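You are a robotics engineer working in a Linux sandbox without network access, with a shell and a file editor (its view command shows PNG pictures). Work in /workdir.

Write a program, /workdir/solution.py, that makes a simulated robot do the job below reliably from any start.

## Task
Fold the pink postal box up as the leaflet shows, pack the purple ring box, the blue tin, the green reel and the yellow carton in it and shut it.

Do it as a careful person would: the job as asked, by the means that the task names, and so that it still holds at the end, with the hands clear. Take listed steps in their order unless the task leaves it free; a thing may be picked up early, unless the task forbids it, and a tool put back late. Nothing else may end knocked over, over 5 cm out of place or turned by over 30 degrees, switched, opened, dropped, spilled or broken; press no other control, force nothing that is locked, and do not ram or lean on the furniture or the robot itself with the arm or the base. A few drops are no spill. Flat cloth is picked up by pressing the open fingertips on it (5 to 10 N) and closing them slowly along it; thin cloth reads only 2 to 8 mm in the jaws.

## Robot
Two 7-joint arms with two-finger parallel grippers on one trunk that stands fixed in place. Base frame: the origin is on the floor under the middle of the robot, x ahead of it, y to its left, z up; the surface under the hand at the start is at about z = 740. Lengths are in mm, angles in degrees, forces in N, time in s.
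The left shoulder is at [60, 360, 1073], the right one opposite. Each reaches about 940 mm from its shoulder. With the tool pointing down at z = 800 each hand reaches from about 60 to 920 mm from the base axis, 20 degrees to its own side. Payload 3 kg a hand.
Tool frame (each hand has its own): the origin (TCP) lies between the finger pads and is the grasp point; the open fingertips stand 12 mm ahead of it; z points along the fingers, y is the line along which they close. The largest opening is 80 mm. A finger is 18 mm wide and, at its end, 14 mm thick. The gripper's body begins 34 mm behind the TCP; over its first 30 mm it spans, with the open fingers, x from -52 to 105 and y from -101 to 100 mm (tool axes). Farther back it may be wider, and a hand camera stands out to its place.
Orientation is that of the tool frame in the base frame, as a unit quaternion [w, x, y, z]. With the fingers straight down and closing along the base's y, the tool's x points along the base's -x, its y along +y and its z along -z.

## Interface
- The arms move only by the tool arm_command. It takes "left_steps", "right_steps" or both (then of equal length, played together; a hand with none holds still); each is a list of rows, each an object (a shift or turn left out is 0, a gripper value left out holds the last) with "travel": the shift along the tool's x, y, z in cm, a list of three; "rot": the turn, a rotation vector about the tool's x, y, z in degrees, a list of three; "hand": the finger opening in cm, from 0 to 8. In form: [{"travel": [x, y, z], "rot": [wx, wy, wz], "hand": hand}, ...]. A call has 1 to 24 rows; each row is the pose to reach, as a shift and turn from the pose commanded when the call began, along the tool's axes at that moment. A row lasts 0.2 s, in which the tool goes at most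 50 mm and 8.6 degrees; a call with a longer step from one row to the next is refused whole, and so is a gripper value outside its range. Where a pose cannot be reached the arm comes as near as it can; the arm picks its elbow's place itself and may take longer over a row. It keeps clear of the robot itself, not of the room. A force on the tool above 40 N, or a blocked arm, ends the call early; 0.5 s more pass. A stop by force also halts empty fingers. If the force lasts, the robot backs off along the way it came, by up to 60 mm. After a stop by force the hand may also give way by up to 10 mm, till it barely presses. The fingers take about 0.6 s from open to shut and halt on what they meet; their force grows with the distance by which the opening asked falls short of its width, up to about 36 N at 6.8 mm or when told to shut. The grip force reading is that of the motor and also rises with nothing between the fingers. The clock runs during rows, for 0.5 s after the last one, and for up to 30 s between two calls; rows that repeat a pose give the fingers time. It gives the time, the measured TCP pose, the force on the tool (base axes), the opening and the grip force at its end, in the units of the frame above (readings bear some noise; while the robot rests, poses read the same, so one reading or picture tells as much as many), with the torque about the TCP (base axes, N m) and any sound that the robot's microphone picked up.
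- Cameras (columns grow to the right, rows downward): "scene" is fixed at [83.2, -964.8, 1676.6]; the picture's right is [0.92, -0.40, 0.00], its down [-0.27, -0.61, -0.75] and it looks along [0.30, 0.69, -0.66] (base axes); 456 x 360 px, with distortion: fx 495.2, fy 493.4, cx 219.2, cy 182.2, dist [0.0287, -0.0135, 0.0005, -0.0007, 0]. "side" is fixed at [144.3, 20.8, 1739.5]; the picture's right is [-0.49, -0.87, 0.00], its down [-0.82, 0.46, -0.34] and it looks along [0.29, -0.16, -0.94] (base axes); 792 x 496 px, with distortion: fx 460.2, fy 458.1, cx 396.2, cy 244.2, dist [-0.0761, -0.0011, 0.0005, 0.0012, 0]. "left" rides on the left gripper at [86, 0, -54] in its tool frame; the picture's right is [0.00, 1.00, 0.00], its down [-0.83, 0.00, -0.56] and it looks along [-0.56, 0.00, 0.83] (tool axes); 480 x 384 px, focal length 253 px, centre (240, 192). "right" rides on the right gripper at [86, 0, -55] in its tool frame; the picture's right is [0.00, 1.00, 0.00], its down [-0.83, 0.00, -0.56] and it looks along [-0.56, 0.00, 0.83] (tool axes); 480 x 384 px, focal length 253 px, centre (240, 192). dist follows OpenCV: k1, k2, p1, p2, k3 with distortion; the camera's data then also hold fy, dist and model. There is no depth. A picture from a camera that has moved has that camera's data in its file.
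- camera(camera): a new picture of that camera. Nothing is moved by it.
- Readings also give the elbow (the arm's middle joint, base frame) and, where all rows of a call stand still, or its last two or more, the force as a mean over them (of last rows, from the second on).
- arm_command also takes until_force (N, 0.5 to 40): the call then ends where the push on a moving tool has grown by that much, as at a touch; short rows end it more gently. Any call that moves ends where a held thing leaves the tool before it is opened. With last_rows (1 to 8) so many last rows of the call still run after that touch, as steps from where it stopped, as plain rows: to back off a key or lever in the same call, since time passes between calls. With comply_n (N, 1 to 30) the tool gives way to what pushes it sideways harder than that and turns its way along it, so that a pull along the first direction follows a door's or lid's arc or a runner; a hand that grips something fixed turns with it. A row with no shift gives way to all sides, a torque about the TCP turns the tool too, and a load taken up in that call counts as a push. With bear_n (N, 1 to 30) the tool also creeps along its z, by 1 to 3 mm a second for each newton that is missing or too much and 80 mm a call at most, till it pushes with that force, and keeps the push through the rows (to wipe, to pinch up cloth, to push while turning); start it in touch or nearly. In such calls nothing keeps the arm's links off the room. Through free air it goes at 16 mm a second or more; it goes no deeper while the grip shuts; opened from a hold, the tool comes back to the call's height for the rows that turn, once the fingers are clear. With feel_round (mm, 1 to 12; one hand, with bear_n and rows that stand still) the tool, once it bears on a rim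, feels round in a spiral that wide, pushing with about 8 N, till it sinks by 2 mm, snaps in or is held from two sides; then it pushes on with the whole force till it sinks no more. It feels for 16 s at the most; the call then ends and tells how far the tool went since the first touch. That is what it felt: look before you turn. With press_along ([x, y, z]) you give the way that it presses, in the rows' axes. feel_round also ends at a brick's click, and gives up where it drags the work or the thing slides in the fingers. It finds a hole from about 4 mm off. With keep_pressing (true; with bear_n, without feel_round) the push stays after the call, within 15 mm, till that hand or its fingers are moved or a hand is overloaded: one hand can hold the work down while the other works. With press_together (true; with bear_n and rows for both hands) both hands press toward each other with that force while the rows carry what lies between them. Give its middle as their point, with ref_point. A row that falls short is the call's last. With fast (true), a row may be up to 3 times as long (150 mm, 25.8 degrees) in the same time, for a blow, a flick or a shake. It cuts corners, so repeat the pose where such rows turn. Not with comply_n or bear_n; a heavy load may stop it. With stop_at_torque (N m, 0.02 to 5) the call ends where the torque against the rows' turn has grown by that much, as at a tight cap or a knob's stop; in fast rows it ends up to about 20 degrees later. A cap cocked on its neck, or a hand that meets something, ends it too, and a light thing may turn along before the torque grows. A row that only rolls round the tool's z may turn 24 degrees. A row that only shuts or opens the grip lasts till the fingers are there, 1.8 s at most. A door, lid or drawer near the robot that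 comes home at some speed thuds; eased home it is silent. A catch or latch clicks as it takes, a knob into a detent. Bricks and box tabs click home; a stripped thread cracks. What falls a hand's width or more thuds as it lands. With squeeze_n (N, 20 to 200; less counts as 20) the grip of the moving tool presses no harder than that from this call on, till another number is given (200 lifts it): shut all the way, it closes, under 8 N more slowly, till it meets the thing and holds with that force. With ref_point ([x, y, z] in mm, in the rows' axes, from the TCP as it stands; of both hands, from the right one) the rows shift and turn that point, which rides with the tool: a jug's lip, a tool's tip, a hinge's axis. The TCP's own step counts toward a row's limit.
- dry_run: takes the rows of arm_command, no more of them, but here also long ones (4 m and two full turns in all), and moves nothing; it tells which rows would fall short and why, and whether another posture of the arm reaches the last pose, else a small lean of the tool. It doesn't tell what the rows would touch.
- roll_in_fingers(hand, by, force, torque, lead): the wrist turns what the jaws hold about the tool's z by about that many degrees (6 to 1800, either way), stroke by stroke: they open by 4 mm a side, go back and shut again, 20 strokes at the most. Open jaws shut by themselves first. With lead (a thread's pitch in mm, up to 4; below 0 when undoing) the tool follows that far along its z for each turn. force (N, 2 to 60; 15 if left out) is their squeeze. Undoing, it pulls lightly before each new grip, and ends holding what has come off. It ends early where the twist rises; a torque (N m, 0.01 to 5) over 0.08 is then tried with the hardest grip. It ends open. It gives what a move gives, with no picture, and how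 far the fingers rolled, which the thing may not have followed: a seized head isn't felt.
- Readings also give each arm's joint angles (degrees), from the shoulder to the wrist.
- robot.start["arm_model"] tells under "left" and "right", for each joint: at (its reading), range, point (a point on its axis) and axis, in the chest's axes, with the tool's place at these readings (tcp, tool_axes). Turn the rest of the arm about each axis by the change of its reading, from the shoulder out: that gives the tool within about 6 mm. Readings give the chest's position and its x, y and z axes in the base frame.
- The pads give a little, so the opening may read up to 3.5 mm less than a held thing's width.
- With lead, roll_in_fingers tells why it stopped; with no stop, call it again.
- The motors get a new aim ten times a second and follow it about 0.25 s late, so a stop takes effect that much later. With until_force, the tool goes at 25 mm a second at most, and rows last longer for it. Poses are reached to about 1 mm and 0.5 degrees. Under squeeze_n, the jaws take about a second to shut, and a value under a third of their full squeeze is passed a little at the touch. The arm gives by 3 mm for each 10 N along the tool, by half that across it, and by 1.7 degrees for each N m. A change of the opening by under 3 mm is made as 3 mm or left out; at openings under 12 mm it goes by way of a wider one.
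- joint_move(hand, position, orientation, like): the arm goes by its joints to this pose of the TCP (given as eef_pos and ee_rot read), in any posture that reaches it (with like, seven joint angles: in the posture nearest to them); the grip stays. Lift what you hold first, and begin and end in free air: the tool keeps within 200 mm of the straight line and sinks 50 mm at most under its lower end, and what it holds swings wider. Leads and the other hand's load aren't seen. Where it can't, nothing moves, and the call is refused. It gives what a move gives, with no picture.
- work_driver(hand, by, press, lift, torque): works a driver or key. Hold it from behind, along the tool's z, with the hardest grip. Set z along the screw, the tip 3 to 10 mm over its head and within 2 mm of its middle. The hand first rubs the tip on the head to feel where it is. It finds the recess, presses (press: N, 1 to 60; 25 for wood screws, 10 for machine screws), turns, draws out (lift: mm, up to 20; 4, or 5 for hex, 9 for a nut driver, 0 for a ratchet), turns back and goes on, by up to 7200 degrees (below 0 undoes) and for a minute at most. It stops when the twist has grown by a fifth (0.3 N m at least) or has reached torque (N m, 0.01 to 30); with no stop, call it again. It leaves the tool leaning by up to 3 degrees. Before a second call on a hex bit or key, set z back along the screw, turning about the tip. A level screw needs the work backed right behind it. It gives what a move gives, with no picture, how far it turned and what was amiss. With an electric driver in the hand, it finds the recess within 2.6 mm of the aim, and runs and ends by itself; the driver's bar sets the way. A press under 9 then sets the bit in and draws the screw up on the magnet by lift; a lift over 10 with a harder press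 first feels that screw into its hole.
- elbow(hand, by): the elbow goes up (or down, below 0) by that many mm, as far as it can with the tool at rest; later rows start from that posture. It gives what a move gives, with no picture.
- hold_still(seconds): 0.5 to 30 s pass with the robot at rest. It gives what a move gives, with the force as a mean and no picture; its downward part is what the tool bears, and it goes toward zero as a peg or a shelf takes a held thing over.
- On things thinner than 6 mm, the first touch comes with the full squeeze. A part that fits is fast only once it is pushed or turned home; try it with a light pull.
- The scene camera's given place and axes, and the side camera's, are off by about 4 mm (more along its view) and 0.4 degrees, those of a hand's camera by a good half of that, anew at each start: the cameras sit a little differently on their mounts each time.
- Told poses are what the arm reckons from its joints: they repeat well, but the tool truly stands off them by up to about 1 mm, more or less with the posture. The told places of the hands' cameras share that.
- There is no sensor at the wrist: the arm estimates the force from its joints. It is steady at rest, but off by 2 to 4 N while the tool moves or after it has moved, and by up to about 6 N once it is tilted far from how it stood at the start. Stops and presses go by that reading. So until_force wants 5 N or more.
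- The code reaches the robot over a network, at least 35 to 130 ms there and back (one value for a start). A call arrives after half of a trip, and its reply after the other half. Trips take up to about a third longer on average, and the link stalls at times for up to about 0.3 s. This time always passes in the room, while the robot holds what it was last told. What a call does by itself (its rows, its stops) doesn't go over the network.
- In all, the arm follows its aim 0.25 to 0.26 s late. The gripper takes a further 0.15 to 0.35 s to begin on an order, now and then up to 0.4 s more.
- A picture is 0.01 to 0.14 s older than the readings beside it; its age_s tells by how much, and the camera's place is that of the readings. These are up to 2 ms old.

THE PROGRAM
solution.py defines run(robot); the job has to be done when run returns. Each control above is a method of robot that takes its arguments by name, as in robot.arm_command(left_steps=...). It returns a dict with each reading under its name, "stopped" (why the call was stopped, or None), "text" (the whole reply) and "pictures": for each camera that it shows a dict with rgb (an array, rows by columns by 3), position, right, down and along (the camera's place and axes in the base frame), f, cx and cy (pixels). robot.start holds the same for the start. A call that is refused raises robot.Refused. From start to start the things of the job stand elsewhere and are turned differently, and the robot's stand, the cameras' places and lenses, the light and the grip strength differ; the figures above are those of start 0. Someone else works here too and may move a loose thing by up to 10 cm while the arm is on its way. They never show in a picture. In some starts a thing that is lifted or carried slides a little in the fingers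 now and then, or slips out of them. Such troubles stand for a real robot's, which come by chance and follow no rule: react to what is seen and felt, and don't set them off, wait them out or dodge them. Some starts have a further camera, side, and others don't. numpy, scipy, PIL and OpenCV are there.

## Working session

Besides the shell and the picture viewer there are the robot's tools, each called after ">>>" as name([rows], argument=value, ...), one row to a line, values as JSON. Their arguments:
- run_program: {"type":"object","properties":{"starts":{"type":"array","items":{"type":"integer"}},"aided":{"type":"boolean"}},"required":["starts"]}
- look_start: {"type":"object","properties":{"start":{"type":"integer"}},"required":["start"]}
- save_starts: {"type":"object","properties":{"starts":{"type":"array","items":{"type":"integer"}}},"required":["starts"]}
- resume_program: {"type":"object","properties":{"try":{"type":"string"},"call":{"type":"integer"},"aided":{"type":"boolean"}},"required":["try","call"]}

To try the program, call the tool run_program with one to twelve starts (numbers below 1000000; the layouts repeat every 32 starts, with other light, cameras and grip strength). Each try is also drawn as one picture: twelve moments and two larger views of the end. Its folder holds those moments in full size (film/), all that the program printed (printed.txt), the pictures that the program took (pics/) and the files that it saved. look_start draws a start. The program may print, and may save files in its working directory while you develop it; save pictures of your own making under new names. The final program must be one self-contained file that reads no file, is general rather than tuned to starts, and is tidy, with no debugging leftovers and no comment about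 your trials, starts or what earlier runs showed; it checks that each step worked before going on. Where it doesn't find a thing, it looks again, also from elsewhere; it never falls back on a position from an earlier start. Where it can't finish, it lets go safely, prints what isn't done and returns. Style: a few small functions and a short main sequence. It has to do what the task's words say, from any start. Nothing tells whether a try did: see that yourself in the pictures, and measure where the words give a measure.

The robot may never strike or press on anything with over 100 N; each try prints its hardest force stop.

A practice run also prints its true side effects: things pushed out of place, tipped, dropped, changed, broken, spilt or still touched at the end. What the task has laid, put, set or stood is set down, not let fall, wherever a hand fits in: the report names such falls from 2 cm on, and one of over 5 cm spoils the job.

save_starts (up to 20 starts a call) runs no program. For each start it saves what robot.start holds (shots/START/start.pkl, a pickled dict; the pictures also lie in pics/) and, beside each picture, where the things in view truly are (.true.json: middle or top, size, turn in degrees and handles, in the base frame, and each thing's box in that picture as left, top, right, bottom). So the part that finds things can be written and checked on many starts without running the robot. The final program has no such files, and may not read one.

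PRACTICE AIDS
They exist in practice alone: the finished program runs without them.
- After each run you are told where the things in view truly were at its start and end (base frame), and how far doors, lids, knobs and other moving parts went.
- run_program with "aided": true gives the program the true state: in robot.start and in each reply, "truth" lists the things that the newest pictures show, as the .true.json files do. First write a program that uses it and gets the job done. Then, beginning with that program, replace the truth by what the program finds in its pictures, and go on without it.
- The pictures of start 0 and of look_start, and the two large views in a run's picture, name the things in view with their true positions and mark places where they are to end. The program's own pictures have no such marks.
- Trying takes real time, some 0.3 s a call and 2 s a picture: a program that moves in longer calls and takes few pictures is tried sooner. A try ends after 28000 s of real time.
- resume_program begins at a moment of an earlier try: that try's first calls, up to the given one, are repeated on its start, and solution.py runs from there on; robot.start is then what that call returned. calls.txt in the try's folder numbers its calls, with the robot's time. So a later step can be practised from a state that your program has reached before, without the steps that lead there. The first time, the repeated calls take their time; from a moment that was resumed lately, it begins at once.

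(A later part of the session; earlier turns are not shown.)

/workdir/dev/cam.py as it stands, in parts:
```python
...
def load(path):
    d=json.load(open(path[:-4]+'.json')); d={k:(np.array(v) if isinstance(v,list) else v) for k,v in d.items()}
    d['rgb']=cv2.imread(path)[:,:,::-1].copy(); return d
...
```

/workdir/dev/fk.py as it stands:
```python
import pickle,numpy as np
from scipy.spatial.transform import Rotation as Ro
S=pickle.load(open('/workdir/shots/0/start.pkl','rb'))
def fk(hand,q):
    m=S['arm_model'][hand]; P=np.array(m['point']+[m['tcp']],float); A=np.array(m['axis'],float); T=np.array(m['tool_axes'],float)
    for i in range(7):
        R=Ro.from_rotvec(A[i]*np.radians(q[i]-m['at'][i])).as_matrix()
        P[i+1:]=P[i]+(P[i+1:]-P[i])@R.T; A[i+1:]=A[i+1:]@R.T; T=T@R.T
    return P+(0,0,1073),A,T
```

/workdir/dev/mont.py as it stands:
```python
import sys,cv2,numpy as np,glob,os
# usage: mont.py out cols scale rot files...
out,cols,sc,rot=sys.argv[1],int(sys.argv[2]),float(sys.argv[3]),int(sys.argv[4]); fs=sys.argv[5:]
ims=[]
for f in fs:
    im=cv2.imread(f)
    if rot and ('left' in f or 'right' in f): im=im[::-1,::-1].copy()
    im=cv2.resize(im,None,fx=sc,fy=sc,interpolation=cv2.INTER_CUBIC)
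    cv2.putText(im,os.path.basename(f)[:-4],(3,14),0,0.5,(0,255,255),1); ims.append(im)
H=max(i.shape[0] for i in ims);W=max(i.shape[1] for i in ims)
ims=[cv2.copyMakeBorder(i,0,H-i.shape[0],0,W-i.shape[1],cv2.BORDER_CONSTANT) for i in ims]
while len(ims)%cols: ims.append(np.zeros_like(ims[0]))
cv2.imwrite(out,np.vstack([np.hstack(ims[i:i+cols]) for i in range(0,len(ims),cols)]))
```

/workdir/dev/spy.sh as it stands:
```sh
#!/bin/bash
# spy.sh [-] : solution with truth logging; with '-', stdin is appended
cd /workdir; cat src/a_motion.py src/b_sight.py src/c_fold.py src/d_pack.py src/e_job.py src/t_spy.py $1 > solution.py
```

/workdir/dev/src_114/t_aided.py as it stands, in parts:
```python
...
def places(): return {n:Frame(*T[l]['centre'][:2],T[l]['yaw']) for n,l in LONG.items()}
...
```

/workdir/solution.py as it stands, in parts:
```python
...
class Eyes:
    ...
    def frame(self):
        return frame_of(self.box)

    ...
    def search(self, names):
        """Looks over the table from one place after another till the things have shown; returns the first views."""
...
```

```bash
cd /workdir && cat src/c_fold.py; ls runs/137_start1030 runs/137_start1030/pics | head -80; cat runs/137_start1030/printed.txt
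```

```text
# ---------------------------------------------------------------- folding

HANDHOLDS = (((-118, 88), (118, 88)), ((0, -137), (0, 250)), ((-118, -91), (108, 185)), ((118, -91), (-108, 185)))
FINGERS = np.array([(x, s * y, z) for x in (-9, 9) for s in (-1, 1) for y, z in ((14, 0), (23, -34))])    # when shut


def outward(side):
    """The heading that points away from the box's middle."""
    return 90 - 90 * side


def hold_down(frame, point, heading, lean, grip, force=20):
    """Hover pose and way down of open fingertips that hold flat card on the table with about this force."""
    hover, *down = (frame.pose((*point, z), heading, lean, part=TOE, grip=grip, speed=v)
                    for z, v in ((90, None), (20, 20), (8, 6), (4 - force / 2, 3)))
    return hover, down


def slide(arms, points, frames):
    """Shut fingers press on points of the flat blank and take it through the frames."""
    heading = 180 - wrap(frames[-1].yaw - frames[0].yaw) / 2 - frames[0].yaw
    at = lambda frame, hand, z, speed=None: frame.pose((*points[hand], z), heading, grip=0, speed=speed)
    arms.travel(**{HAND[s]: at(frames[0], HAND[s], 20) if HAND[s] in points else aside(s) for s in HAND})
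    arms.move(**{hand: [at(frames[0], hand, 8, 6), at(frames[0], hand, 1, 3)] for hand in points})
    stroke = (frames[0], frames[0], *frames, frames[-1])
    arms.move(**{hand: [at(frame, hand, 1, 5) for frame in stroke] for hand in points}, bear_n=14)
    arms.move(**{hand: [at(frames[-1], hand, 30, 8)] for hand in points})
    arms.settle(points)


def slide_blank(arms, frame, goal):
    """One stroke toward the goal. To turn the blank both hands press on small panels, which pivot easily."""
    middle, pivot = frame.sub(0, 53), goal.sub(0, 20)
    spin, pivot = wrap(goal.yaw - frame.yaw), Frame(*pivot.origin[:2], frame.yaw)
    if np.linalg.norm(middle.origin - pivot.origin) > 70:
        return slide(arms, {HAND[side_of(middle)]: (0, 53)}, [frame, pivot.sub(0, -53)])
    strokes = []
    for pair in HANDHOLDS:
        for left, right in (pair, pair[::-1]):
            slant = wrap(frame.yaw + np.degrees(np.arctan2(*np.subtract(left, right)[::-1])) - 90)
            part = np.clip(spin, -45 - slant, 45 - slant)
            if abs(slant) < 50:
                strokes.append((abs(spin - part) + abs(slant) / 20, part, {'left': left, 'right': right}))
    _, part, points = min(strokes, key=lambda stroke: stroke[0])
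    turned = [pivot.sub(0, 0, a).sub(0, -53) for a in np.linspace(0, part, 2 + int(abs(part) / 5))]
    slide(arms, points, [frame] + turned * int(abs(part) > 10) + [goal] * int(part == spin))


def lift_edge(arms, hand, hinge, length, camera, holder):
    """A finger's flank lifts the flat panel along hinge's x by its edge, then gets under it and raises it further."""
    other = 'left' if hand == 'right' else 'right'
    at = lambda x, z, roll=0, speed=None: hinge.pose((x, 0, z), 90 * camera, 0, -camera * (3 + roll),
                                                     (0, -14 * camera, 12), 0, speed)
    hover, down = holder
    arms.travel(**{hand: at(length + 6.5, 90), other: hover})
    arms.move(**{hand: [at(length - 20, 25, 12, 20)] * 4, other: down[:1]})    # the elbows make room before the touch
    arms.move(**{hand: [at(length + 6.5, z, speed=v) for z, v in ((20, 10), (5, 8), (-1, 3))], other: down})
    lift = [at(*polar(a) * (length - 6, length - 3), np.clip(a - 12, 0, 9), 2) for a in range(5, 46, 5)]
    under = [at(length + 12, 28, 9, 8), at(length + 12, 8, speed=10), at(length + 6.5, 0, speed=4)]
    rise = [at((length - 5) * polar(a)[0], max(length * polar(a)[1] - 9, 0), speed=3) for a in range(15, 56, 10)]
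    away = [at(length + 10, 28, speed=8), at(length + 10, 80)]
    arms.move(**{hand: [at(length - 6, -1, speed=3), *lift, *under, *rise, *away]})
    arms.move(**{other: [hover._replace(speed=20)]})


def lift_side(arms, frame, side):
    holder = hold_down(frame, (-50 * side, 0), outward(-side), 17, 80)
    lift_edge(arms, HAND[side], frame.sub(96.5 * side, 0, outward(side)), 43, -side, holder)


def sweep_point(angle, length, radius):
    """Where a fingertip's edge stands, from a hinge, to hold its panel at an angle."""
    c, s = polar(angle)
    if angle <= 90:
        return (length - 4) * c + 1.5 * s, 0, np.clip(length * s - 8, 1.5, radius)
    return radius * c + 1.5 * s, 0, max(1.5 + radius * s - 1.5 * c, 1.5)


def crease(arms, side, holder, finger, length, radius, top, hold):
    """While the other hand holds the box down, a finger sweeps a lifted panel to top, and lets it spring back."""
    hand, other, (hover, down) = HAND[side], HAND[-side], holder
    sweep = lambda angles, speed: [finger(sweep_point(a, length, radius), a, speed) for a in angles]
    arms.travel(**{hand: finger((length + 10, 0, 70), 0, None), other: hover})
    arms.move(**{hand: [finger((length + 10, 0, z), 0, v) for z, v in ((15, 20), (8, 6), (1.5, 3))], other: down})
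    arms.move(**{hand: sweep([15, 25, 35, 45, 60, 75, *np.linspace(90, top, 5)], 5)})
    arms.wait(hold)
    arms.move(**{hand: sweep(np.linspace(top, 50, 6), 10) + [finger((length + 5, 0, 80), 0, 20)]})
    arms.move(**{other: [hover._replace(speed=20)]})


def heel_at(hinge):
    """Poses in which the heel of the shut fingers pushes a panel about this hinge."""
    return lambda point, angle, speed: hinge.pose(point, 0, np.interp(angle, (135, 150), (0, 10)), 0, HEEL, 0, speed)


def crease_side(arms, frame, side, top):
    holder = hold_down(frame, (-62 * side, 0), outward(-side), 10, 60)
    crease(arms, side, holder, heel_at(frame.sub(96.5 * side, 0, outward(side))), 43, 30, top, 10)


def ear_pose(frame, side, wall, end, angle, clear=0, speed=None):
    """Shut fingers behind the foot of an ear (end -1 front, 1 back) that is folded by angle on its wall."""
    c, s = polar(np.interp(angle, (0, 60), (wall, 82)))
    up, out, along = np.array([side * c, 0, s]), np.array([side * s, 0, -c]), end * Y
    c, s = polar(angle)
    ear, face = along * c - out * s, out * c + along * s
    heading = outward(side) + side * end * np.interp(angle, (0, 70, 90, 150), (0, 70, 70, 0))
    lean = np.interp(angle, (0, 45, 90, 110), (15, 10, 3, 0))
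    flank = max(-FINGERS @ attitude(heading, lean).T @ face)
    point = ((96.5 * side, 63.5 * end, 1.5) + ear * np.interp(angle, (90, 155), (36, 29)) + up * 10
             + face * (1.5 + flank + clear))
    return frame.pose(point, heading, lean, grip=0, speed=speed)


def fold_ears(arms, frame, side, ends, walls):
    """One hand holds the box by the opposite wall; the other folds the ears of a side well past square."""
    hand, at = HAND[side], lambda *pose: ear_pose(frame, side, walls[side], *pose)
    over = lambda end: shifted(at(end, 0, 10), frame.R @ (22 * side, 0, 70))
    arms.travel(**{hand: over(ends[0])})
    arms.straighten(hand)
    pinch_side(arms, frame, -side, 0, 0, walls[-side], splay=12)
    for end in ends:
        arms.move(**{hand: [over(end), at(end, 0, 10, 20), *(at(end, a, 0, 9) for a in np.linspace(0, 157, 14))]})
        arms.wait(4)
        away = shifted(at(end, 80, 3, 30), frame.R @ (40 * side, 0, 60))
        arms.move(**{hand: [*(at(end, a, 0, 14) for a in np.linspace(157, 80, 5)), away]})
    let_go(arms, HAND[-side])


def square_sides(arms, frame):
    """Both hands push the side walls upright."""
    at = lambda s, x, z, speed=None: frame.pose((s * x, 0, z), outward(s), part=HEEL, grip=0, speed=speed)
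    arms.travel(**{HAND[s]: at(s, 122, 25) for s in HAND})
    arms.move(**{HAND[s]: [at(s, 98, 25, 5), at(s, 98, 25), at(s, 122, 25, 10)] for s in HAND})


def pinch_side(arms, frame, side, y, lean, angle=90, tilt=0, splay=0):
    """A hand takes its side wall, which stands at angle; returns the pose in which it holds it, splayed by splay."""
    hand = HAND[side]
    held = frame.pose((side * (96.5 + 18.5 * polar(splay)[1]), y, 20), 90, lean, side * splay)
    out = frame.R[:, 0] * side * 30 * polar(angle + splay)[0]
    down = frame.swung(shifted(held, out), 66.5, tilt, grip=24, speed=15)
    arms.travel(**{hand: shifted(down, -60 * down.R[:, 2], speed=None)})
    arms.move(**{hand: [down, frame.swung(held, 66.5, tilt, speed=5)]})
    if not 1 < arms.grip(hand, 0, squeeze_n=200) < 5:
        raise Trouble('the side wall is not in the fingers')
    return held


def tip_forward(arms, frame, held):
    """Tips the tray onto its front, so that the table starts the front wall's crease."""
    angles = (*range(0, 46, 5), 45, 45, 45, *range(40, -1, -5))
    arms.move(left=[frame.swung(held, -66.5, -a, speed=15) for a in angles])


def astride(frame, outer, inner, speed=3):
    """The tips of the open fingers on either side of the front wall, each at its y and z."""
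    gap, rise = np.subtract(inner, outer)
    roll = np.degrees(np.arctan2(rise, gap))
    return frame.pose((56, *np.add(inner, outer) / 2), 0, 0, roll, grip=np.hypot(gap, rise), speed=speed)


def sweep_front(arms, frame):
    """The right hand's far finger takes the lifted front wall up by its edge, then bends the inner wall over."""
    arc = ((-174, 21), (-174, 12), (-158, 12), (-152, 27), (-141, 45), (-122, 66),
           (-98, 79), (-72, 85), (-48, 85), (-30, 75), (-22, 63), (-21, 52))
    sweep = [frame.pose((56, y, z), 0, part=(0, -36, 12), grip=44, speed=6) for y, z in arc]
    arms.travel(right=sweep[0]._replace(speed=None))
    arms.move(right=sweep[1:])
    arms.move(right=[astride(frame, outer, (-36, 51)) for outer in ((-96, 51), (-94, 37))], loose=True)


def gather_front(arms, frame):
    """The right hand pushes up a front wall that has sprung back, its far finger riding over the inner wall."""
    arms.travel(right=astride(frame, (-170, 27), (-118, 55), None))
    arms.move(right=[astride(frame, *p, 5) for p in (((-100, 27), (-48, 55)), ((-80, 33), (-36, 54)))], loose=True)


def pinch_front(arms, frame):
    """The right hand pinches the inner wall down. Where it lands on an ear, easing off lets the ear slip under it."""
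    down = (((-70, 38), (-38, 50)), ((-70, 33), (-40, 39)), ((-70, 29), (-43, 29)), ((-72, 19), (-34, 14)))
    shut = (((-72, 15), (-41, 11)), ((-71, 13.5), (-47, 11)), ((-69, 12.5), (-53, 12)), ((-68, 12), (-58, 12)))
    blocked = True
    for _ in range(8):
        blocked = arms.move(right=[astride(frame, *p) for p in down * blocked + shut], loose=True, until_force=22)
        if not blocked and arms.grip('right', 0, squeeze_n=200) < 10.5:
            return
    raise Trouble('the inner wall does not go down')


def seat_tabs(arms, frame):
    """Both hands bear down on the wall, harder each time, till the tabs click into their slots."""
    top = lambda z, speed=None: frame.pose((-72, -62, z), 180, 12, grip=0, speed=speed)
    pinch = lambda z, grip=None: frame.pose((56, -63, z), 0, grip=grip, speed=3)
    arms.move(left=[top(80)] * 3 + [top(54, 8)])
    before = arms.clicks
    for depth in (35, 32, 30):
        arms.move(left=[top(depth, 2)] * 4, right=[pinch(3, 0)] * 4, loose=True, squeeze_n=20)
        arms.grip('right', 14)
        arms.move(left=[top(54, 5)], right=[pinch(13)], loose=True)
        if arms.clicks > before:
            break
        arms.grip('right', 0, squeeze_n=200)
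    arms.move(left=[top(70, 8)], right=[pinch(13, 14 if arms.clicks > before else 80)] * 2, loose=True)
    arms.move(right=[pinch(70)._replace(speed=8)])


def carry(arms, frame, goal, held):
    """Slides the tray by its pinched wall until frame lies at goal."""
    spin, ways = wrap(goal.yaw - frame.yaw), []
    for k in np.linspace(0, 1, 2 + int(abs(spin) / 6)):
        R = turn(Z, spin * k)
        origin = frame.origin + (goal.origin - frame.origin) * k
        ways.append(Way(origin + R @ (held.p - frame.origin) + 0.5 * Z, R @ held.R, speed=12))
    arms.move(left=ways + [shifted(ways[-1], -0.5 * Z)])
    return shifted(ways[-1], -0.5 * Z, speed=None)


def crease_back(arms, start, frame):
    """Brings the tray to frame, tips it onto its back wall and leaves it propped up, the lid flat on the table."""
    arms.travel(right=aside(1))
    lean = -np.interp(frame.origin[0], (420, 500), (24, 36))
    held = carry(arms, start, frame, pinch_side(arms, start, -1, -15, lean))
    arms.move(left=[frame.swung(held, 66.5, a, speed=15) for a in range(0, 89, 8)])
    arms.wait(3)
    arms.move(left=[frame.swung(held, 66.5, a, speed=15) for a in (80, 72, 64, 56, 48, 43)])
    hover, down = hold_down(frame, (65, 198), 0, 17, 20)
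    arms.travel(right=hover)
    arms.move(right=down)
    let_go(arms, 'left')
    arms.move(right=[down[-1], down[-2]._replace(speed=3), hover._replace(speed=20)])


def lift_flap(arms, frame):
    lift_edge(arms, 'right', frame.sub(52, 233, 90), 35, -1, hold_down(frame, (-55, 172), 180, 18, 80, 26))


def crease_flap(arms, frame, top):
    """The flap is creased short of square: its spring against the inner wall keeps the lid shut."""
    hinge = frame.sub(45, 233, 90)
    pad = lambda point, _, speed: hinge.pose(np.maximum(point, (-99, 0, 4)), 270, 12, 0, (9, -25, 12), 50, speed)
    crease(arms, 1, hold_down(frame, (-45, 155), 180, 18, 30), pad, 35, 22, top, 2)


def lift_wing(arms, frame, side):
    holder = hold_down(frame, (-50 * side, 178), outward(-side), 10, 50)
    lift_edge(arms, HAND[side], frame.sub(92 * side, 183, outward(side)), 36, side, holder)


def crease_wing(arms, frame, side, top):
    holder = hold_down(frame, (-45 * side, 178), outward(-side), 8, 50)
    crease(arms, side, holder, heel_at(frame.sub(92 * side, 183, outward(side))), 36, 24, top, 2)


def stand_tray(arms, frame, tilt, edge):
    """Rocks the propped-up tray back onto its base, well inside the table's edge."""
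    arms.travel(right=aside(1))
    held = pinch_side(arms, frame, -1, 0, -np.interp(frame.origin[0], (420, 500), (13, 20)), tilt=tilt)
    arms.move(left=[frame.swung(held, 66.5, a, speed=10) for a in np.linspace(tilt, 0, 7)])
    if frame.origin[0] < edge + 50:
        carry(arms, frame, Frame(edge + 70, MIDDLE, -90), held)
    let_go(arms, 'left')


# ---------------------------------------------------------------- shutting

def turn_tray(arms, frame, goal):
    """Brings the packed tray round, so that each hand has room on its side of the lid."""
    arms.travel(right=aside(1))
    carry(arms, frame, goal, pinch_side(arms, frame, -1, 0, -20))
    let_go(arms, 'left')


def lid_pose(frame, angle, speed):
    """One finger on the outside of the lid, swung by angle from lying flat; the other ends up behind the back wall."""
    hinge = (66.5, 1.5) + 43 * polar(min(angle, 90))
    radius = 101 if angle <= 90 else np.interp(angle, (90, 120, 157, 180), (101, 80, 76, 71))
    y, z = hinge + radius * polar(angle) + (1.5 + 7 * abs(polar(angle - 153)[1])) * polar(angle - 90)
    return frame.pose((62, y, z), 180, 0, 27, (0, -45, 12), 76, speed)


def shut_lid(arms, frame, angle):
    """The left hand swings the lid over; the right one keeps the box from sliding, then tucks the flap in."""
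    stop = lambda y, z, speed: frame.pose((35, y, z), 270, 43, part=HEEL, grip=80, speed=speed)
    tuck = lambda y, z, speed: frame.pose((118, y, z), 270, 30, part=HEEL, grip=80, speed=speed)
    angles = [angle] + [a for a in (45, 60, 75, 90, 105, 120, 135, 147, 157) if a > angle]
    swing = [lid_pose(frame, a, 10) for a in angles]
    arms.travel(left=shifted(swing[0], 25 * frame.R[:, 1], speed=25), right=stop(-85, 60, None))
    arms.move(right=[stop(-80, 40, 10), stop(-68.5, 40, 3)])
    arms.move(left=swing)
    arms.move(right=[stop(-105, 42, 8), tuck(-105, 50, 15), tuck(-95, 86, 15), tuck(-70, 82, 6), tuck(-45, 68, 3)])
    arms.move(left=[lid_pose(frame, 172, 2)], right=[tuck(-46, 58, 2)])
    arms.move(right=[tuck(-85, 64, 4), tuck(-170, 90, 25)])
    arms.move(left=[lid_pose(frame, a, 2) for a in (178, 182)])
    arms.wait(8)
    arms.move(left=[lid_pose(frame, 177, 2), shifted(lid_pose(frame, 177, 8), frame.R @ (0, 25, 50))])
runs/137_start1030:
calls.txt
film
film.png
pics
printed.txt
solution.py

runs/137_start1030/pics:
000_left.json
000_left.png
000_right.json
000_right.png
000_scene.json
000_scene.png
000_side.json
000_side.png
002_left.json
002_left.png
003_right.json
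003_right.png
006_left.json
006_left.png
007_right.json
007_right.png
011_right.json
011_right.png
023_left.json
023_left.png
024_right.json
024_right.png
026_left.json
026_left.png
027_right.json
027_right.png
031_right.json
031_right.png
044_left.json
044_left.png
045_right.json
045_right.png
050_left.json
050_left.png
051_right.json
051_right.png
061_left.json
061_left.png
062_right.json
062_right.png
070_left.json
070_left.png
071_right.json
071_right.png
074_left.json
074_left.png
075_right.json
075_right.png
078_left.json
078_left.png
079_right.json
079_right.png
084_left.json
084_left.png
085_right.json
085_right.png
097_left.json
097_left.png
098_right.json
098_right.png
110_left.json
110_left.png
111_right.json
111_right.png
122_left.json
122_left.png
123_right.json
123_right.png
134_left.json
134_left.png
135_right.json
Not done: fold the ears, roll the front wall, fold the back wall, fold the flap, fold the wings, pack the things, shut the lid (it is not right after 4 tries).
```

```bash
cd /workdir && ls runs/137_start1030/pics | grep png | tail -22 | tr '\n' ' '; tail -60 runs/137_start1030/calls.txt | cut -c1-200; cat dev/replay.py; cat dev/st.py; cat dev/cam.py; cat dev/packed0.txt; cat dev/rs0.sh
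```

```text
084_left.png 085_right.png 097_left.png 098_right.png 110_left.png 111_right.png 122_left.png 123_right.png 134_left.png 135_right.png 155_left.png 156_right.png 176_left.png 177_right.png 181_left.png 182_right.png 187_left.png 188_right.png 192_left.png 193_right.png 198_left.png 199_right.png 104 262.1 s arm_command
105 265.0 s arm_command
106 265.1 s camera
107 265.2 s camera
108 268.6 s arm_command
109 269.8 s joint_move
110 276.5 s arm_command
111 278.1 s arm_command
112 279.4 s arm_command
113 284.8 s arm_command
114 286.8 s arm_command
115 291.3 s hold_still
116 294.7 s arm_command
117 300.1 s arm_command
118 303.7 s arm_command
119 308.2 s hold_still
120 311.6 s arm_command
121 313.0 s arm_command
122 314.3 s arm_command
123 319.3 s arm_command
124 319.4 s camera
125 319.4 s camera
126 323.1 s arm_command
127 324.6 s joint_move
128 329.9 s arm_command
129 331.5 s arm_command
130 332.8 s arm_command
131 338.2 s arm_command
132 340.1 s arm_command
133 344.7 s hold_still
134 348.1 s arm_command
135 353.4 s arm_command
136 357.0 s arm_command
137 361.5 s hold_still
138 364.9 s arm_command
139 366.2 s arm_command
140 367.6 s arm_command
141 372.6 s arm_command
142 372.6 s camera
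143 372.7 s camera
144 377.3 s arm_command
145 379.6 s arm_command
146 382.6 s arm_command
147 382.6 s camera
148 382.7 s camera
149 387.4 s arm_command
150 389.7 s arm_command
151 392.7 s arm_command
152 392.8 s camera
153 392.9 s camera
154 397.4 s arm_command
155 399.8 s arm_command
156 402.7 s arm_command
157 402.8 s camera
158 402.9 s camera
159 407.3 s arm_command
160 409.8 s arm_command
161 412.8 s arm_command
162 412.8 s camera
163 412.9 s camera
# replay.py runs... : item finding on recorded views with the current code
import sys,glob,pickle,re,os
exec(open('/workdir/dev/v.py').read().split('EDGE=')[0])
LONG={'ring box':'purple ring box','tin':'blue tin','reel':'green reel','carton':'yellow carton'}
def recorded(run):
    L=pickle.load(open(run+'/views.pkl','rb'))
    files=sorted(f for f in glob.glob(run+'/pics/*.png') if re.search(r'/\d+_(left|right)\.png',f) and not os.path.basename(f).startswith('000'))
    i=0
    for stack,n,hands,N,S in L:
        fs=files[i:i+len(hands)]; i+=len(hands)
        yield stack,n,fs,[View(load(f),S['mounts'][h]) for f,h in zip(fs,hands)],N,S
if __name__=='__main__':
  for run in sys.argv[1:]:
    out=[]; edge=None
    for stack,n,fs,V,N,S in recorded(run):
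        if not('search' in stack or 'approach' in stack or len(V)==1): continue
        edge=S['edge'] or front_edge(V)
        for name,l in LONG.items():
            c=sorted([c for v in V for c in find_thing(v,name,edge)],key=lambda c:c[1])
            if l not in N:
                if c and c[0][1]<3.5: out.append('#%d %s ghost %s m%.1f'%(n,name,c[0][0].origin[:2].round(),c[0][1]))
                continue
            bad=[x for x in c if np.linalg.norm(x[0].origin[:2]-N[l]['centre'][:2])>40]
            if bad and bad[0][1]<4.5: out.append('#%d %s wrong %s m%.1f (best %.1f)'%(n,name,bad[0][0].origin[:2].round(),bad[0][1],c[0][1]))
            if 'search' in stack and (not c or c[0][1]>3.5) and name in ('tin',) and run.endswith('46'): out.append('#%d %s miss'%(n,name))
    print(run,edge,'; '.join(out),flush=True)
import sys,pickle,glob,os,numpy as np
sys.path.insert(0,'dev')
from cam import load
src=''.join(open('src/%s.py'%n).read() for n in ('a_motion','b_sight'))
exec(src)
LONG={'ring box':'purple ring box','tin':'blue tin','reel':'green reel','carton':'yellow carton'}
def fits(view,name,edge):
    out=[]
    for k,pts in enumerate(stances(THINGS[name])):
        o=[fit_thing(view,pts,b) for b in blobs(view,THINGS[name].hue,edge)]
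        out.append(min(o,key=lambda o:o[1],default=(None,99)))
    return out
def job(run):
    res=[]
    LOG=pickle.load(open(run+'/views.pkl','rb'))
    pics=sorted(glob.glob(run+'/pics/*.png'))
    pics=[p for p in pics if not os.path.basename(p).startswith('000')]
    i=0
    for stack,n,hands,truth,state in LOG:
        mine=pics[i:i+len(hands)]; i+=len(hands)
        kind='hover' if 'approach' in stack[-1] else 'search' if 'search' in stack else 'peek' if len(hands)==1 else None
        if kind is None or not state['edge']: continue
        for h,p in zip(hands,mine):
            assert h in p,(p,h)
            v=View(load(p),state['mounts'][h])
            for name in THINGS:
                t=truth.get(LONG[name])
                if not t: continue
                f=fits(v,name,state['edge'])
                res.append((p,kind,name,t['centre'],[(None if a is None else (*a.origin[:2],a.yaw),m) for a,m in f],np.linalg.norm(v.project(np.array(t['centre']))-(240,160))))
    return res
if __name__=='__main__':
    from multiprocessing import Pool
    runs=[os.path.dirname(p) for p in sorted(glob.glob('runs/*/views.pkl')) if p[5:8] in ('088','089','091','092','093','105') and '093_start46' not in p and '093_start50' not in p]
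    def safe(r):
        try: return job(r)
        except Exception as e: print(r,repr(e)[:100]); return []
    with Pool(os.cpu_count()) as P: R=sum(P.map(safe,runs,1),[])
    pickle.dump(R,open('/tmp/st.pkl','wb')); print(len(R))
import numpy as np, cv2, json, pickle
def load(path):
    d=json.load(open(path[:-4]+'.json')); d={k:(np.array(v) if isinstance(v,list) else v) for k,v in d.items()}
    d['rgb']=cv2.imread(path)[:,:,::-1].copy(); return d
def ray(p,uv):
    K=np.array([[p['f'],0,p['cx']],[0,p.get('fy',p['f']),p['cy']],[0,0,1]])
    n=cv2.undistortPoints(np.array(uv,float).reshape(-1,1,2),K,np.array(p.get('dist',np.zeros(5)),float)).reshape(-1,2)
    return n[:,:1]*p['right']+n[:,1:]*p['down']+p['along']
def onz(p,uv,z):
    d=ray(p,uv); return p['position']+d*((z-p['position'][2])/d[:,2:])
def proj(p,P):
    P=np.array(P,float).reshape(-1,3)-p['position']; c=np.stack([P@p['right'],P@p['down'],P@p['along']],1)
    x,y=c[:,0]/c[:,2],c[:,1]/c[:,2]; k=p.get('dist',np.zeros(5)); r=x*x+y*y; s=1+k[0]*r+k[1]*r*r
    xd=x*s+2*k[2]*x*y+k[3]*(r+2*x*x); yd=y*s+k[2]*(r+2*y*y)+2*k[3]*x*y
    return np.stack([xd*p['f']+p['cx'],yd*p.get('fy',p['f'])+p['cy']],1)
def tri(obs):
    A=np.zeros((3,3));b=np.zeros(3)
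    for p,uv in obs:
        d=ray(p,uv)[0]; d/=np.linalg.norm(d); M=np.eye(3)-np.outer(d,d); A+=M; b+=M@p['position']
    return np.linalg.solve(A,b)
eyes.edge=400; eyes.box={**FLAT,'x':504,'y':-40,'yaw':-90,'back':37,'flap':64,'left wing':94,'right wing':94,'front':89.5,'top':85,'inner':95,'left side':89.5,'right side':89.5,**{h+e:88 for h in ('left','right') for e in (' front ear',' back ear')}}
eyes.look({'back':37}); eyes.search(THINGS); print(eyes.sizes)
#!/bin/bash
# rs0.sh : spy build with arms only (no saved state); body from stdin
cd /workdir; ( cat dev/slow.txt; echo "def run(robot):"; echo "    arms=Arms(Spy(robot)); eyes=Eyes(arms)"; sed 's/^/    /' ) | bash dev/spy.sh -
```

```bash
cd /workdir && cat dev/fake.py; python dev/mont.py /tmp/m.png 4 0.8 0 runs/137_start1030/pics/{155_left,156_right,176_left,177_right,181_left,182_right,198_left,199_right}.png
```

```text
import sys; sys.path.insert(0,'/workdir/dev')
from fk import *
from scipy.optimize import least_squares
exec(''.join(open('/workdir/src/%s.py'%n).read() for n in ('a_motion','c_fold','d_pack')))
def ik(hand,p,R,q0):
    def res(v):
        q=np.insert(v,2,0); P,A,T=fk(hand,q); return np.r_[P[-1]-p,200*Ro.from_matrix(T.T@R.T).as_rotvec()]
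    r=least_squares(res,np.delete(q0,2),max_nfev=12); return np.insert(r.x,2,0),np.linalg.norm(r.fun)
class FA(Arms):
    def __init__(s):
        s.clicks=0; s.aim={HAND[k]:aside(k) for k in HAND}; s.q={h:np.array([10,10,0,130,0,50,0.]) for h in s.aim}; s.log=[]
        s.reply={h+'_joint angles':[0]*7 for h in s.aim}
    def measured(s,h): return s.aim[h]
    def opening(s,h): return 3
    def wait(s,t): pass
    def straighten(s,h): pass
    def move(s,left=(),right=(),**o):
        lists={h:w for h,w in (('left',left),('right',right)) if len(w)}
        for i in range(max(len(left),len(right))):
            for h,w in lists.items():
                s.aim[h]=Way(*w[min(i,len(w)-1)][:2]); s.q[h],e=ik(h,*s.aim[h][:2],s.q[h])
            W={h:fk(h,s.q[h])[0][4] for h in s.q}
            s.log.append((np.linalg.norm(W['left']-W['right']),min(s.q[h][5] for h in s.q),min(s.q[h][3] for h in s.q)))
def test(name,fn):
    a=FA(); fn(a); L=np.array(a.log[2:]); return '%s w%d j6 %d j4 %d'%(name,*L.min(0))
def benches(edge):
    return (Frame(np.clip(edge+175,486,630),MIDDLE,-90),Frame(np.interp(edge,(300,380,460),(420,500,516)),MIDDLE,-90),Frame(max(edge+115,500),MIDDLE,0))
if __name__=='__main__':
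  for edge in (300,350,400,460,500):
    f,g,h=benches(edge)
    print(edge,*[test(*t) for t in [('liftL',lambda a:lift_side(a,f,-1)),('liftR',lambda a:lift_side(a,f,1)),('sideL',lambda a:crease_side(a,f,-1,134)),('sideR',lambda a:crease_side(a,f,1,134)),
      ('earsL',lambda a:fold_ears(a,f,-1,(-1,1),{-1:78,1:78})),('earsR',lambda a:fold_ears(a,f,1,(-1,1),{-1:78,1:78})),('square',lambda a:square_sides(a,f)),
      ('front',lambda a:(pinch_side(a,f,-1,25,15,78),sweep_front(a,f),pinch_front(a,f))),('seat',lambda a:(pinch_side(a,f,-1,25,15,78),sweep_front(a,f),pinch_front(a,f),let_go(a,'left'),seat_tabs(a,f))),('back',lambda a:crease_back(a,f,g)),('liftflap',lambda a:lift_flap(a,g)),('flap',lambda a:crease_flap(a,g,128)),
      ('liftwingL',lambda a:lift_wing(a,g,-1)),('liftwingR',lambda a:lift_wing(a,g,1)),('wingL',lambda a:crease_wing(a,g,-1,172)),('wingR',lambda a:crease_wing(a,g,1,172)),('shut',lambda a:shut_lid(a,h,36))]],sep=' | ')
```

View /tmp/m.png

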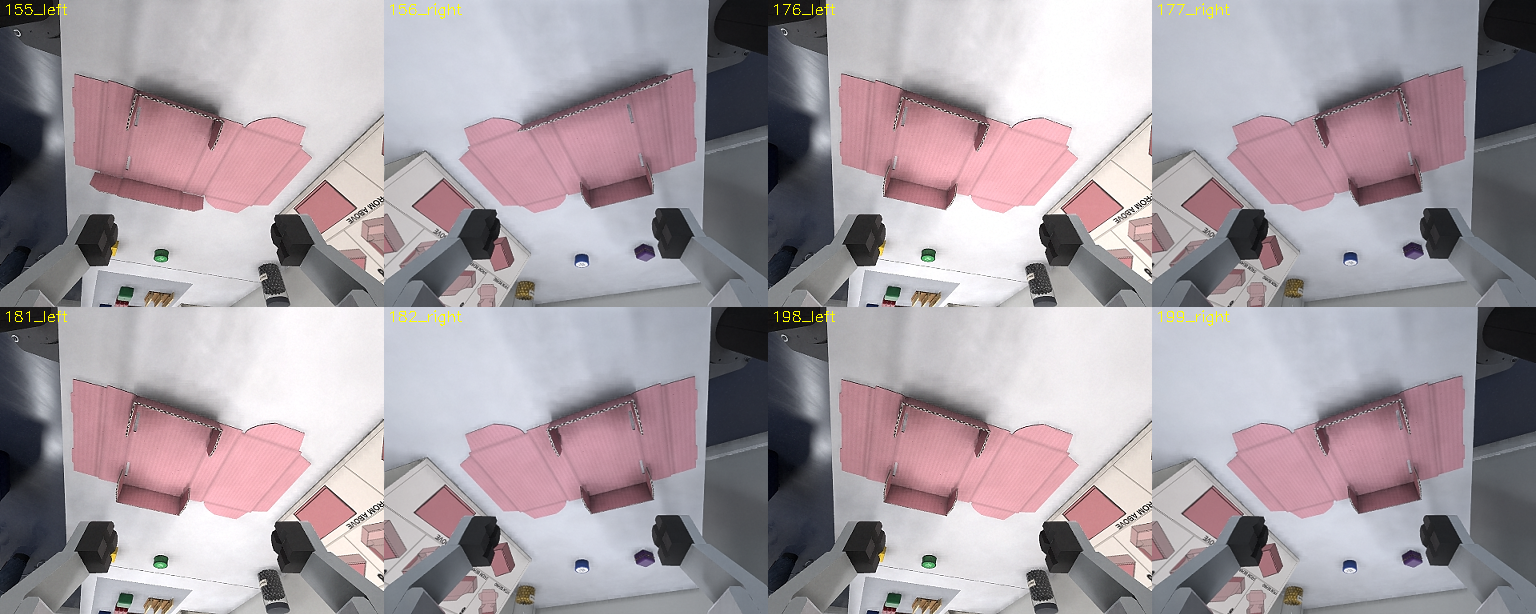

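```bash
cd /workdir && cat > dev/again.py <<'E'
# again.py RUN [solution]: runs the program's logic on the recorded pictures, with the moves left out
import sys,glob,os,re,numpy as np
sys.path.insert(0,'/workdir/dev')
from cam import load
run=sys.argv[1]
G={}
exec(open(sys.argv[2] if len(sys.argv)>2 else run+'/solution.py').read(),G)
files=sorted(f for f in glob.glob(run+'/pics/*.png') if re.search(r'/\d+_(left|right)\.png',f) and not os.path.basename(f).startswith('000'))
class R:
    class Refused(Exception): pass
    def camera(s,camera):
        f=files.pop(0); s.last=os.path.basename(f); assert camera in f,(camera,f)
        return {'pictures':{camera:load(f)}}
class A:
    robot=R(); clicks=0
    aim={G['HAND'][k]:G['aside'](k) for k in G['HAND']}
    def __getattr__(s,n): return lambda *a,**k: None
for n in 'slide_blank lift_side crease_side fold_ears square_sides pinch_side tip_forward sweep_front gather_front pinch_front let_go seat_tabs stand_tray crease_back lift_flap crease_flap lift_wing crease_wing turn_tray shut_lid pick_up draw_in'.split():
    G[n]=(lambda n: lambda *a,**k: print('  >',n) if n not in('let_go','pinch_side') else None)(n)
G['set_down']=lambda *a,**k: True
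look=G['Eyes'].look
def lk(s,expected=(),any_yaw=False):
    v=look(s,expected,any_yaw); print('  look',A.robot.last,{k:round(float(s.box[k]),1) for k in ['x','y','yaw']+[k for k in expected if k not in('x','y','yaw')]},flush=True); return v
G['Eyes'].look=lk
spot=G['Eyes'].spot
def sp(s,views,name):
    r=spot(s,views,name)
    if r: print('  spot',A.robot.last,name,s.places[name].origin[:2].round(),round(s.places[name].yaw),s.sizes[name], ((s.places[name].origin-s.frame.origin)@s.frame.R)[:2].round() if s.box else '')
    return r
G['Eyes'].spot=sp
arms=A(); eyes=G['Eyes'](arms)
for name,step in G['STEPS'].items():
    print(name); step(arms,eyes)
E
time python dev/again.py runs/137_start1030 2>&1 | tail -42
```

```text
  > pick_up
  spot 027_right.png reel [ 671. -423.] 91 [44.0, 44.0, 20.0] [ 499. -108.]
  spot 031_right.png carton [ 538. -225.] 47 [50.0, 36.0, 22.0] [ 266. -161.]
  > pick_up
  spot 045_right.png carton [ 522. -426.] 90 [50.0, 36.0, 22.0] [ 449. -248.]
lay the blank square
  look 051_right.png {'x': 594.6, 'y': 81.8, 'yaw': 290.8}
  > slide_blank
  look 062_right.png {'x': 548.1, 'y': -54.8, 'yaw': -70.1}
  > slide_blank
  look 071_right.png {'x': 574.1, 'y': -40.2, 'yaw': -89.0}
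  look 085_right.png {'x': 574.1, 'y': -40.2, 'yaw': -89.0}
fold the sides
  > lift_side
  look 098_right.png {'x': 573.8, 'y': -41.4, 'yaw': -89.3, 'left side': 20.8}
  > lift_side
  look 111_right.png {'x': 575.0, 'y': -41.0, 'yaw': -89.4, 'right side': 22.9}
  > crease_side
  look 123_right.png {'x': 575.8, 'y': -41.2, 'yaw': -89.5, 'left side': 76.7}
  > crease_side
  look 135_right.png {'x': 576.4, 'y': -41.2, 'yaw': -89.5, 'right side': 74.8}
fold the ears
  > fold_ears
  look 156_right.png {'x': 577.3, 'y': -41.1, 'yaw': -89.6, 'left side': 71.2, 'right side': 74.1, 'left front ear': 87.3, 'left back ear': 88.3}
  > fold_ears
  look 177_right.png {'x': 577.0, 'y': -43.1, 'yaw': -89.7, 'left side': 76.7, 'right side': 63.8, 'right front ear': 88.3, 'right back ear': 87.7}
  > square_sides
  look 182_right.png {'x': 577.0, 'y': -42.6, 'yaw': -89.8, 'right side': 74.4, 'left side': 77.0}
  > square_sides
  look 188_right.png {'x': 576.7, 'y': -43.3, 'yaw': -89.8, 'right side': 75.0, 'left side': 77.0}
  > square_sides
  look 193_right.png {'x': 576.4, 'y': -44.4, 'yaw': -89.8, 'right side': 74.9, 'left side': 77.9}
  > square_sides
  look 199_right.png {'x': 576.7, 'y': -45.4, 'yaw': -89.9, 'right side': 74.6, 'left side': 76.9}
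Traceback (most recent call last):
  File "/workdir/dev/again.py", line 33, in <module>
    print(name); step(arms,eyes)
                 ~~~~^^^^^^^^^^^
  File "<string>", line 1070, in tuck_ears
  File "<string>", line 1035, in fold
  File "<string>", line 1029, in repeat
Trouble: it is not right after 4 tries
real	0m19.784s
user	0m18.590s
sys	0m0.421s
```

```bash
cd /workdir && nproc && mkdir -p /tmp/ag && ls -d runs/137_* runs/127_* runs/122_* | xargs -P 6 -I{} sh -c 'python dev/again.py {} > /tmp/ag/$(basename {}).txt 2>&1'; for f in /tmp/ag/*.txt; do echo $f $(tail -1 $f | cut -c1-150); done
```

```text
2
/tmp/ag/122_start1008.txt AttributeError: 'Eyes' object has no attribute 'sizes'
/tmp/ag/122_start1009.txt AttributeError: 'Eyes' object has no attribute 'sizes'
/tmp/ag/122_start1010.txt AttributeError: 'Eyes' object has no attribute 'sizes'
/tmp/ag/122_start1011.txt AttributeError: 'Eyes' object has no attribute 'sizes'
/tmp/ag/122_start1012.txt AttributeError: 'Eyes' object has no attribute 'sizes'
/tmp/ag/122_start1013.txt AttributeError: 'Eyes' object has no attribute 'sizes'
/tmp/ag/122_start1014.txt AttributeError: 'Eyes' object has no attribute 'sizes'
/tmp/ag/122_start1015.txt AttributeError: 'Eyes' object has no attribute 'sizes'
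/tmp/ag/122_start1016.txt AttributeError: 'Eyes' object has no attribute 'sizes'
/tmp/ag/122_start1017.txt AttributeError: 'Eyes' object has no attribute 'sizes'
/tmp/ag/127_start1016.txt AttributeError: 'Eyes' object has no attribute 'sizes'
/tmp/ag/127_start1018.txt AttributeError: 'Eyes' object has no attribute 'sizes'
/tmp/ag/127_start1019.txt AttributeError: 'Eyes' object has no attribute 'sizes'
/tmp/ag/127_start1020.txt AttributeError: 'Eyes' object has no attribute 'sizes'
/tmp/ag/127_start1021.txt AttributeError: 'Eyes' object has no attribute 'sizes'
/tmp/ag/127_start1022.txt AttributeError: 'Eyes' object has no attribute 'sizes'
/tmp/ag/127_start1023.txt AttributeError: 'Eyes' object has no attribute 'sizes'
/tmp/ag/127_start1024.txt AttributeError: 'Eyes' object has no attribute 'sizes'
/tmp/ag/127_start1025.txt AttributeError: 'Eyes' object has no attribute 'sizes'
/tmp/ag/127_start1026.txt AttributeError: 'Eyes' object has no attribute 'sizes'
/tmp/ag/127_start1027.txt AttributeError: 'Eyes' object has no attribute 'sizes'
/tmp/ag/137_start1028.txt look 411_right.png {'x': 515.6, 'y': -39.2, 'yaw': 0.3, 'back': 87.0, 'lid': 95.1, 'flap': 85.0}
/tmp/ag/137_start1029.txt look 468_right.png {'x': 499.8, 'y': -40.6, 'yaw': 1.2, 'back': 86.3, 'lid': 93.5, 'flap': 85.0}
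/tmp/ag/137_start1030.txt Trouble: it is not right after 4 tries
/tmp/ag/137_start1031.txt look 432_right.png {'x': 500.7, 'y': -39.6, 'yaw': 0.8, 'back': 87.2, 'lid': 96.6, 'flap': 85.0}
/tmp/ag/137_start1032.txt Trouble: it is not right after 7 tries
/tmp/ag/137_start1033.txt look 463_right.png {'x': 575.2, 'y': -40.8, 'yaw': 0.6, 'back': 87.4, 'lid': 94.4, 'flap': 85.0}
/tmp/ag/137_start1034.txt look 417_right.png {'x': 500.6, 'y': -40.2, 'yaw': 0.4, 'back': 87.5, 'lid': 92.1, 'flap': 85.0}
/tmp/ag/137_start1035.txt look 478_right.png {'x': 500.8, 'y': -40.5, 'yaw': 0.8, 'back': 88.1, 'lid': 94.5, 'flap': 85.0}
/tmp/ag/137_start1036.txt look 434_right.png {'x': 514.3, 'y': -39.2, 'yaw': 0.2, 'back': 87.7, 'lid': 93.0, 'flap': 85.0}
/tmp/ag/137_start1037.txt look 477_right.png {'x': 568.7, 'y': -39.3, 'yaw': -0.4, 'back': 86.7, 'lid': 95.9, 'flap': 85.0}
```

```bash
cd /workdir && sed -i "s/s.sizes\[name\], /getattr(s,'sizes',{}).get(name), /" dev/again.py && ls -d runs/127_* runs/122_* | xargs -P 2 -I{} sh -c 'python dev/again.py {} > /tmp/ag/$(basename {}).txt 2>&1' ; python - <<'E'
import glob,re,collections
D=collections.defaultdict(list)
for f in sorted(glob.glob('/tmp/ag/*.txt')):
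    last=None
    for l in open(f):
        if l.startswith('  >'): last=l.split()[1]
        elif l.startswith('  look') and last:
            d=eval(l[l.index('{'):])
            for k,v in d.items():
                if k not in('x','y','yaw'): D[(last,k)].append(v)
            last=None
for k,v in D.items():
    v=sorted(v); print(k,len(v),v[:7],'...',v[len(v)//2],'...',v[-3:])
E
```

```text
('lift_side', 'left side') 34 [-0.0, 0.4, 1.0, 2.6, 20.7, 20.8, 21.2] ... 22.2 ... [23.4, 23.7, 24.1]
('lift_side', 'right side') 31 [-0.9, 20.7, 20.9, 21.1, 21.2, 21.7, 21.7] ... 22.2 ... [23.2, 23.3, 23.5]
('crease_side', 'left side') 30 [75.0, 75.4, 75.5, 75.9, 76.2, 76.4, 76.4] ... 77.2 ... [79.1, 79.3, 79.4]
('crease_side', 'right side') 30 [74.8, 76.1, 76.1, 76.3, 76.7, 76.8, 76.8] ... 77.8 ... [78.6, 78.8, 79.7]
('fold_ears', 'left side') 60 [70.1, 70.3, 71.2, 71.2, 71.5, 71.5, 71.6] ... 75.3 ... [77.7, 77.8, 78.8]
('fold_ears', 'right side') 60 [63.8, 63.9, 64.0, 69.8, 70.4, 70.7, 70.8] ... 74.1 ... [77.5, 77.7, 77.8]
('fold_ears', 'left front ear') 30 [87.3, 87.8, 88.0, 88.1, 88.1, 88.3, 88.3] ... 88.8 ... [89.8, 90.1, 90.6]
('fold_ears', 'left back ear') 30 [85.6, 87.3, 87.5, 87.7, 87.7, 87.8, 87.9] ... 88.6 ... [90.2, 90.9, 90.9]
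('fold_ears', 'right front ear') 30 [86.5, 86.9, 87.1, 87.5, 87.7, 87.8, 87.9] ... 88.4 ... [89.4, 89.8, 90.6]
('fold_ears', 'right back ear') 30 [87.5, 87.7, 88.2, 88.2, 88.6, 88.6, 88.6] ... 89.1 ... [90.2, 90.9, 91.2]
('square_sides', 'right side') 35 [74.4, 74.6, 74.7, 74.9, 74.9, 75.0, 75.2] ... 76.7 ... [78.5, 78.9, 79.3]
('square_sides', 'left side') 35 [74.5, 75.8, 76.2, 76.6, 76.6, 76.6, 76.7] ... 77.9 ... [79.3, 79.9, 80.0]
('seat_tabs', 'front') 29 [89.9, 90.1, 90.2, 90.2, 90.2, 90.3, 90.4] ... 90.6 ... [91.0, 91.1, 91.2]
('seat_tabs', 'top') 29 [78.6, 84.1, 84.6, 85.1, 85.1, 85.1, 85.1] ... 85.4 ... [86.0, 90.1, 101.3]
('seat_tabs', 'inner') 29 [94.8, 95.0, 95.0, 95.0, 95.0, 95.0, 95.0] ... 95.0 ... [95.0, 95.0, 95.0]
('seat_tabs', 'left side') 29 [88.0, 88.1, 88.1, 88.3, 88.3, 88.3, 88.3] ... 88.7 ... [89.7, 90.3, 90.5]
('seat_tabs', 'right side') 29 [87.2, 87.3, 87.5, 87.6, 87.6, 87.6, 87.7] ... 88.2 ... [88.9, 88.9, 89.3]
('crease_back', 'base') 34 [0.6, 1.1, 1.2, 31.0, 31.1, 31.5, 31.7] ... 34.2 ... [41.1, 41.3, 41.8]
('crease_back', 'back') 34 [-0.2, 0.0, -0.0, 0.0, 0.0, 0.0, 0.0] ... 0.1 ... [23.2, 24.8, 26.4]
('lift_flap', 'flap') 29 [15.9, 22.3, 22.4, 23.4, 23.4, 23.5, 23.5] ... 24.6 ... [25.6, 26.0, 26.4]
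('lift_flap', 'base') 29 [31.1, 31.4, 31.7, 31.9, 31.9, 31.9, 32.0] ... 34.3 ... [40.9, 41.1, 41.3]
('lift_flap', 'back') 29 [-0.2, -0.1, -0.1, -0.1, -0.1, 0.0, -0.0] ... 0.1 ... [0.4, 0.4, 0.4]
('crease_flap', 'flap') 29 [61.6, 61.6, 62.2, 62.9, 63.0, 63.1, 63.6] ... 64.1 ... [66.7, 67.0, 67.8]
('crease_flap', 'base') 29 [1.0, 31.5, 31.6, 31.8, 31.9, 32.1, 32.2] ... 34.2 ... [40.6, 41.1, 41.3]
('crease_flap', 'back') 29 [-0.3, -0.2, -0.2, -0.1, -0.1, -0.1, -0.1] ... 0.0 ... [0.2, 0.3, 30.1]
('lift_wing', 'left wing') 29 [19.5, 19.7, 19.9, 20.5, 20.6, 20.7, 20.7] ... 21.3 ... [23.0, 23.3, 23.3]
('lift_wing', 'base') 59 [0.7, 31.4, 31.6, 31.8, 31.8, 31.9, 31.9] ... 34.5 ... [41.1, 41.1, 41.1]
('lift_wing', 'back') 59 [-0.3, -0.3, -0.2, -0.2, -0.2, -0.2, -0.2] ... 0.0 ... [0.2, 0.2, 30.0]
('lift_wing', 'right wing') 30 [10.8, 19.5, 20.5, 20.6, 21.5, 22.0, 22.1] ... 22.5 ... [23.9, 24.0, 24.3]
('crease_wing', 'left wing') 29 [91.2, 91.3, 91.4, 91.5, 93.0, 93.3, 93.4] ... 94.1 ... [95.7, 96.5, 96.5]
('crease_wing', 'base') 58 [31.7, 31.7, 31.7, 31.8, 31.9, 32.1, 32.1] ... 36.9 ... [41.1, 41.1, 41.1]
('crease_wing', 'back') 58 [-0.3, -0.3, -0.2, -0.2, -0.2, -0.2, -0.2] ... 0.0 ... [0.3, 0.3, 0.3]
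('crease_wing', 'right wing') 29 [91.0, 91.8, 93.2, 93.4, 93.6, 93.7, 93.7] ... 94.7 ... [95.7, 96.0, 97.0]
('stand_tray', 'base') 29 [0.2, 0.2, 0.3, 0.3, 0.3, 0.4, 0.4] ... 0.6 ... [0.8, 0.8, 0.9]
('stand_tray', 'back') 29 [30.9, 31.0, 31.1, 31.3, 31.6, 31.9, 32.5] ... 36.1 ... [38.7, 39.2, 39.3]
('pick_up', 'back') 132 [30.9, 30.9, 31.0, 31.0, 31.1, 31.1, 31.1] ... 36.1 ... [39.3, 39.4, 39.4]
('turn_tray', 'back') 26 [31.1, 31.3, 31.3, 32.0, 32.2, 32.8, 33.5] ... 36.7 ... [38.9, 39.4, 39.4]
('shut_lid', 'back') 26 [86.3, 86.7, 86.7, 86.9, 87.0, 87.0, 87.1] ... 87.4 ... [87.9, 88.1, 88.1]
('shut_lid', 'lid') 26 [92.1, 92.6, 93.0, 93.2, 93.4, 93.4, 93.5] ... 94.3 ... [96.3, 96.6, 96.6]
('shut_lid', 'flap') 26 [85.0, 85.0, 85.0, 85.0, 85.0, 85.0, 85.0] ... 85.0 ... [85.0, 85.0, 85.0]
```

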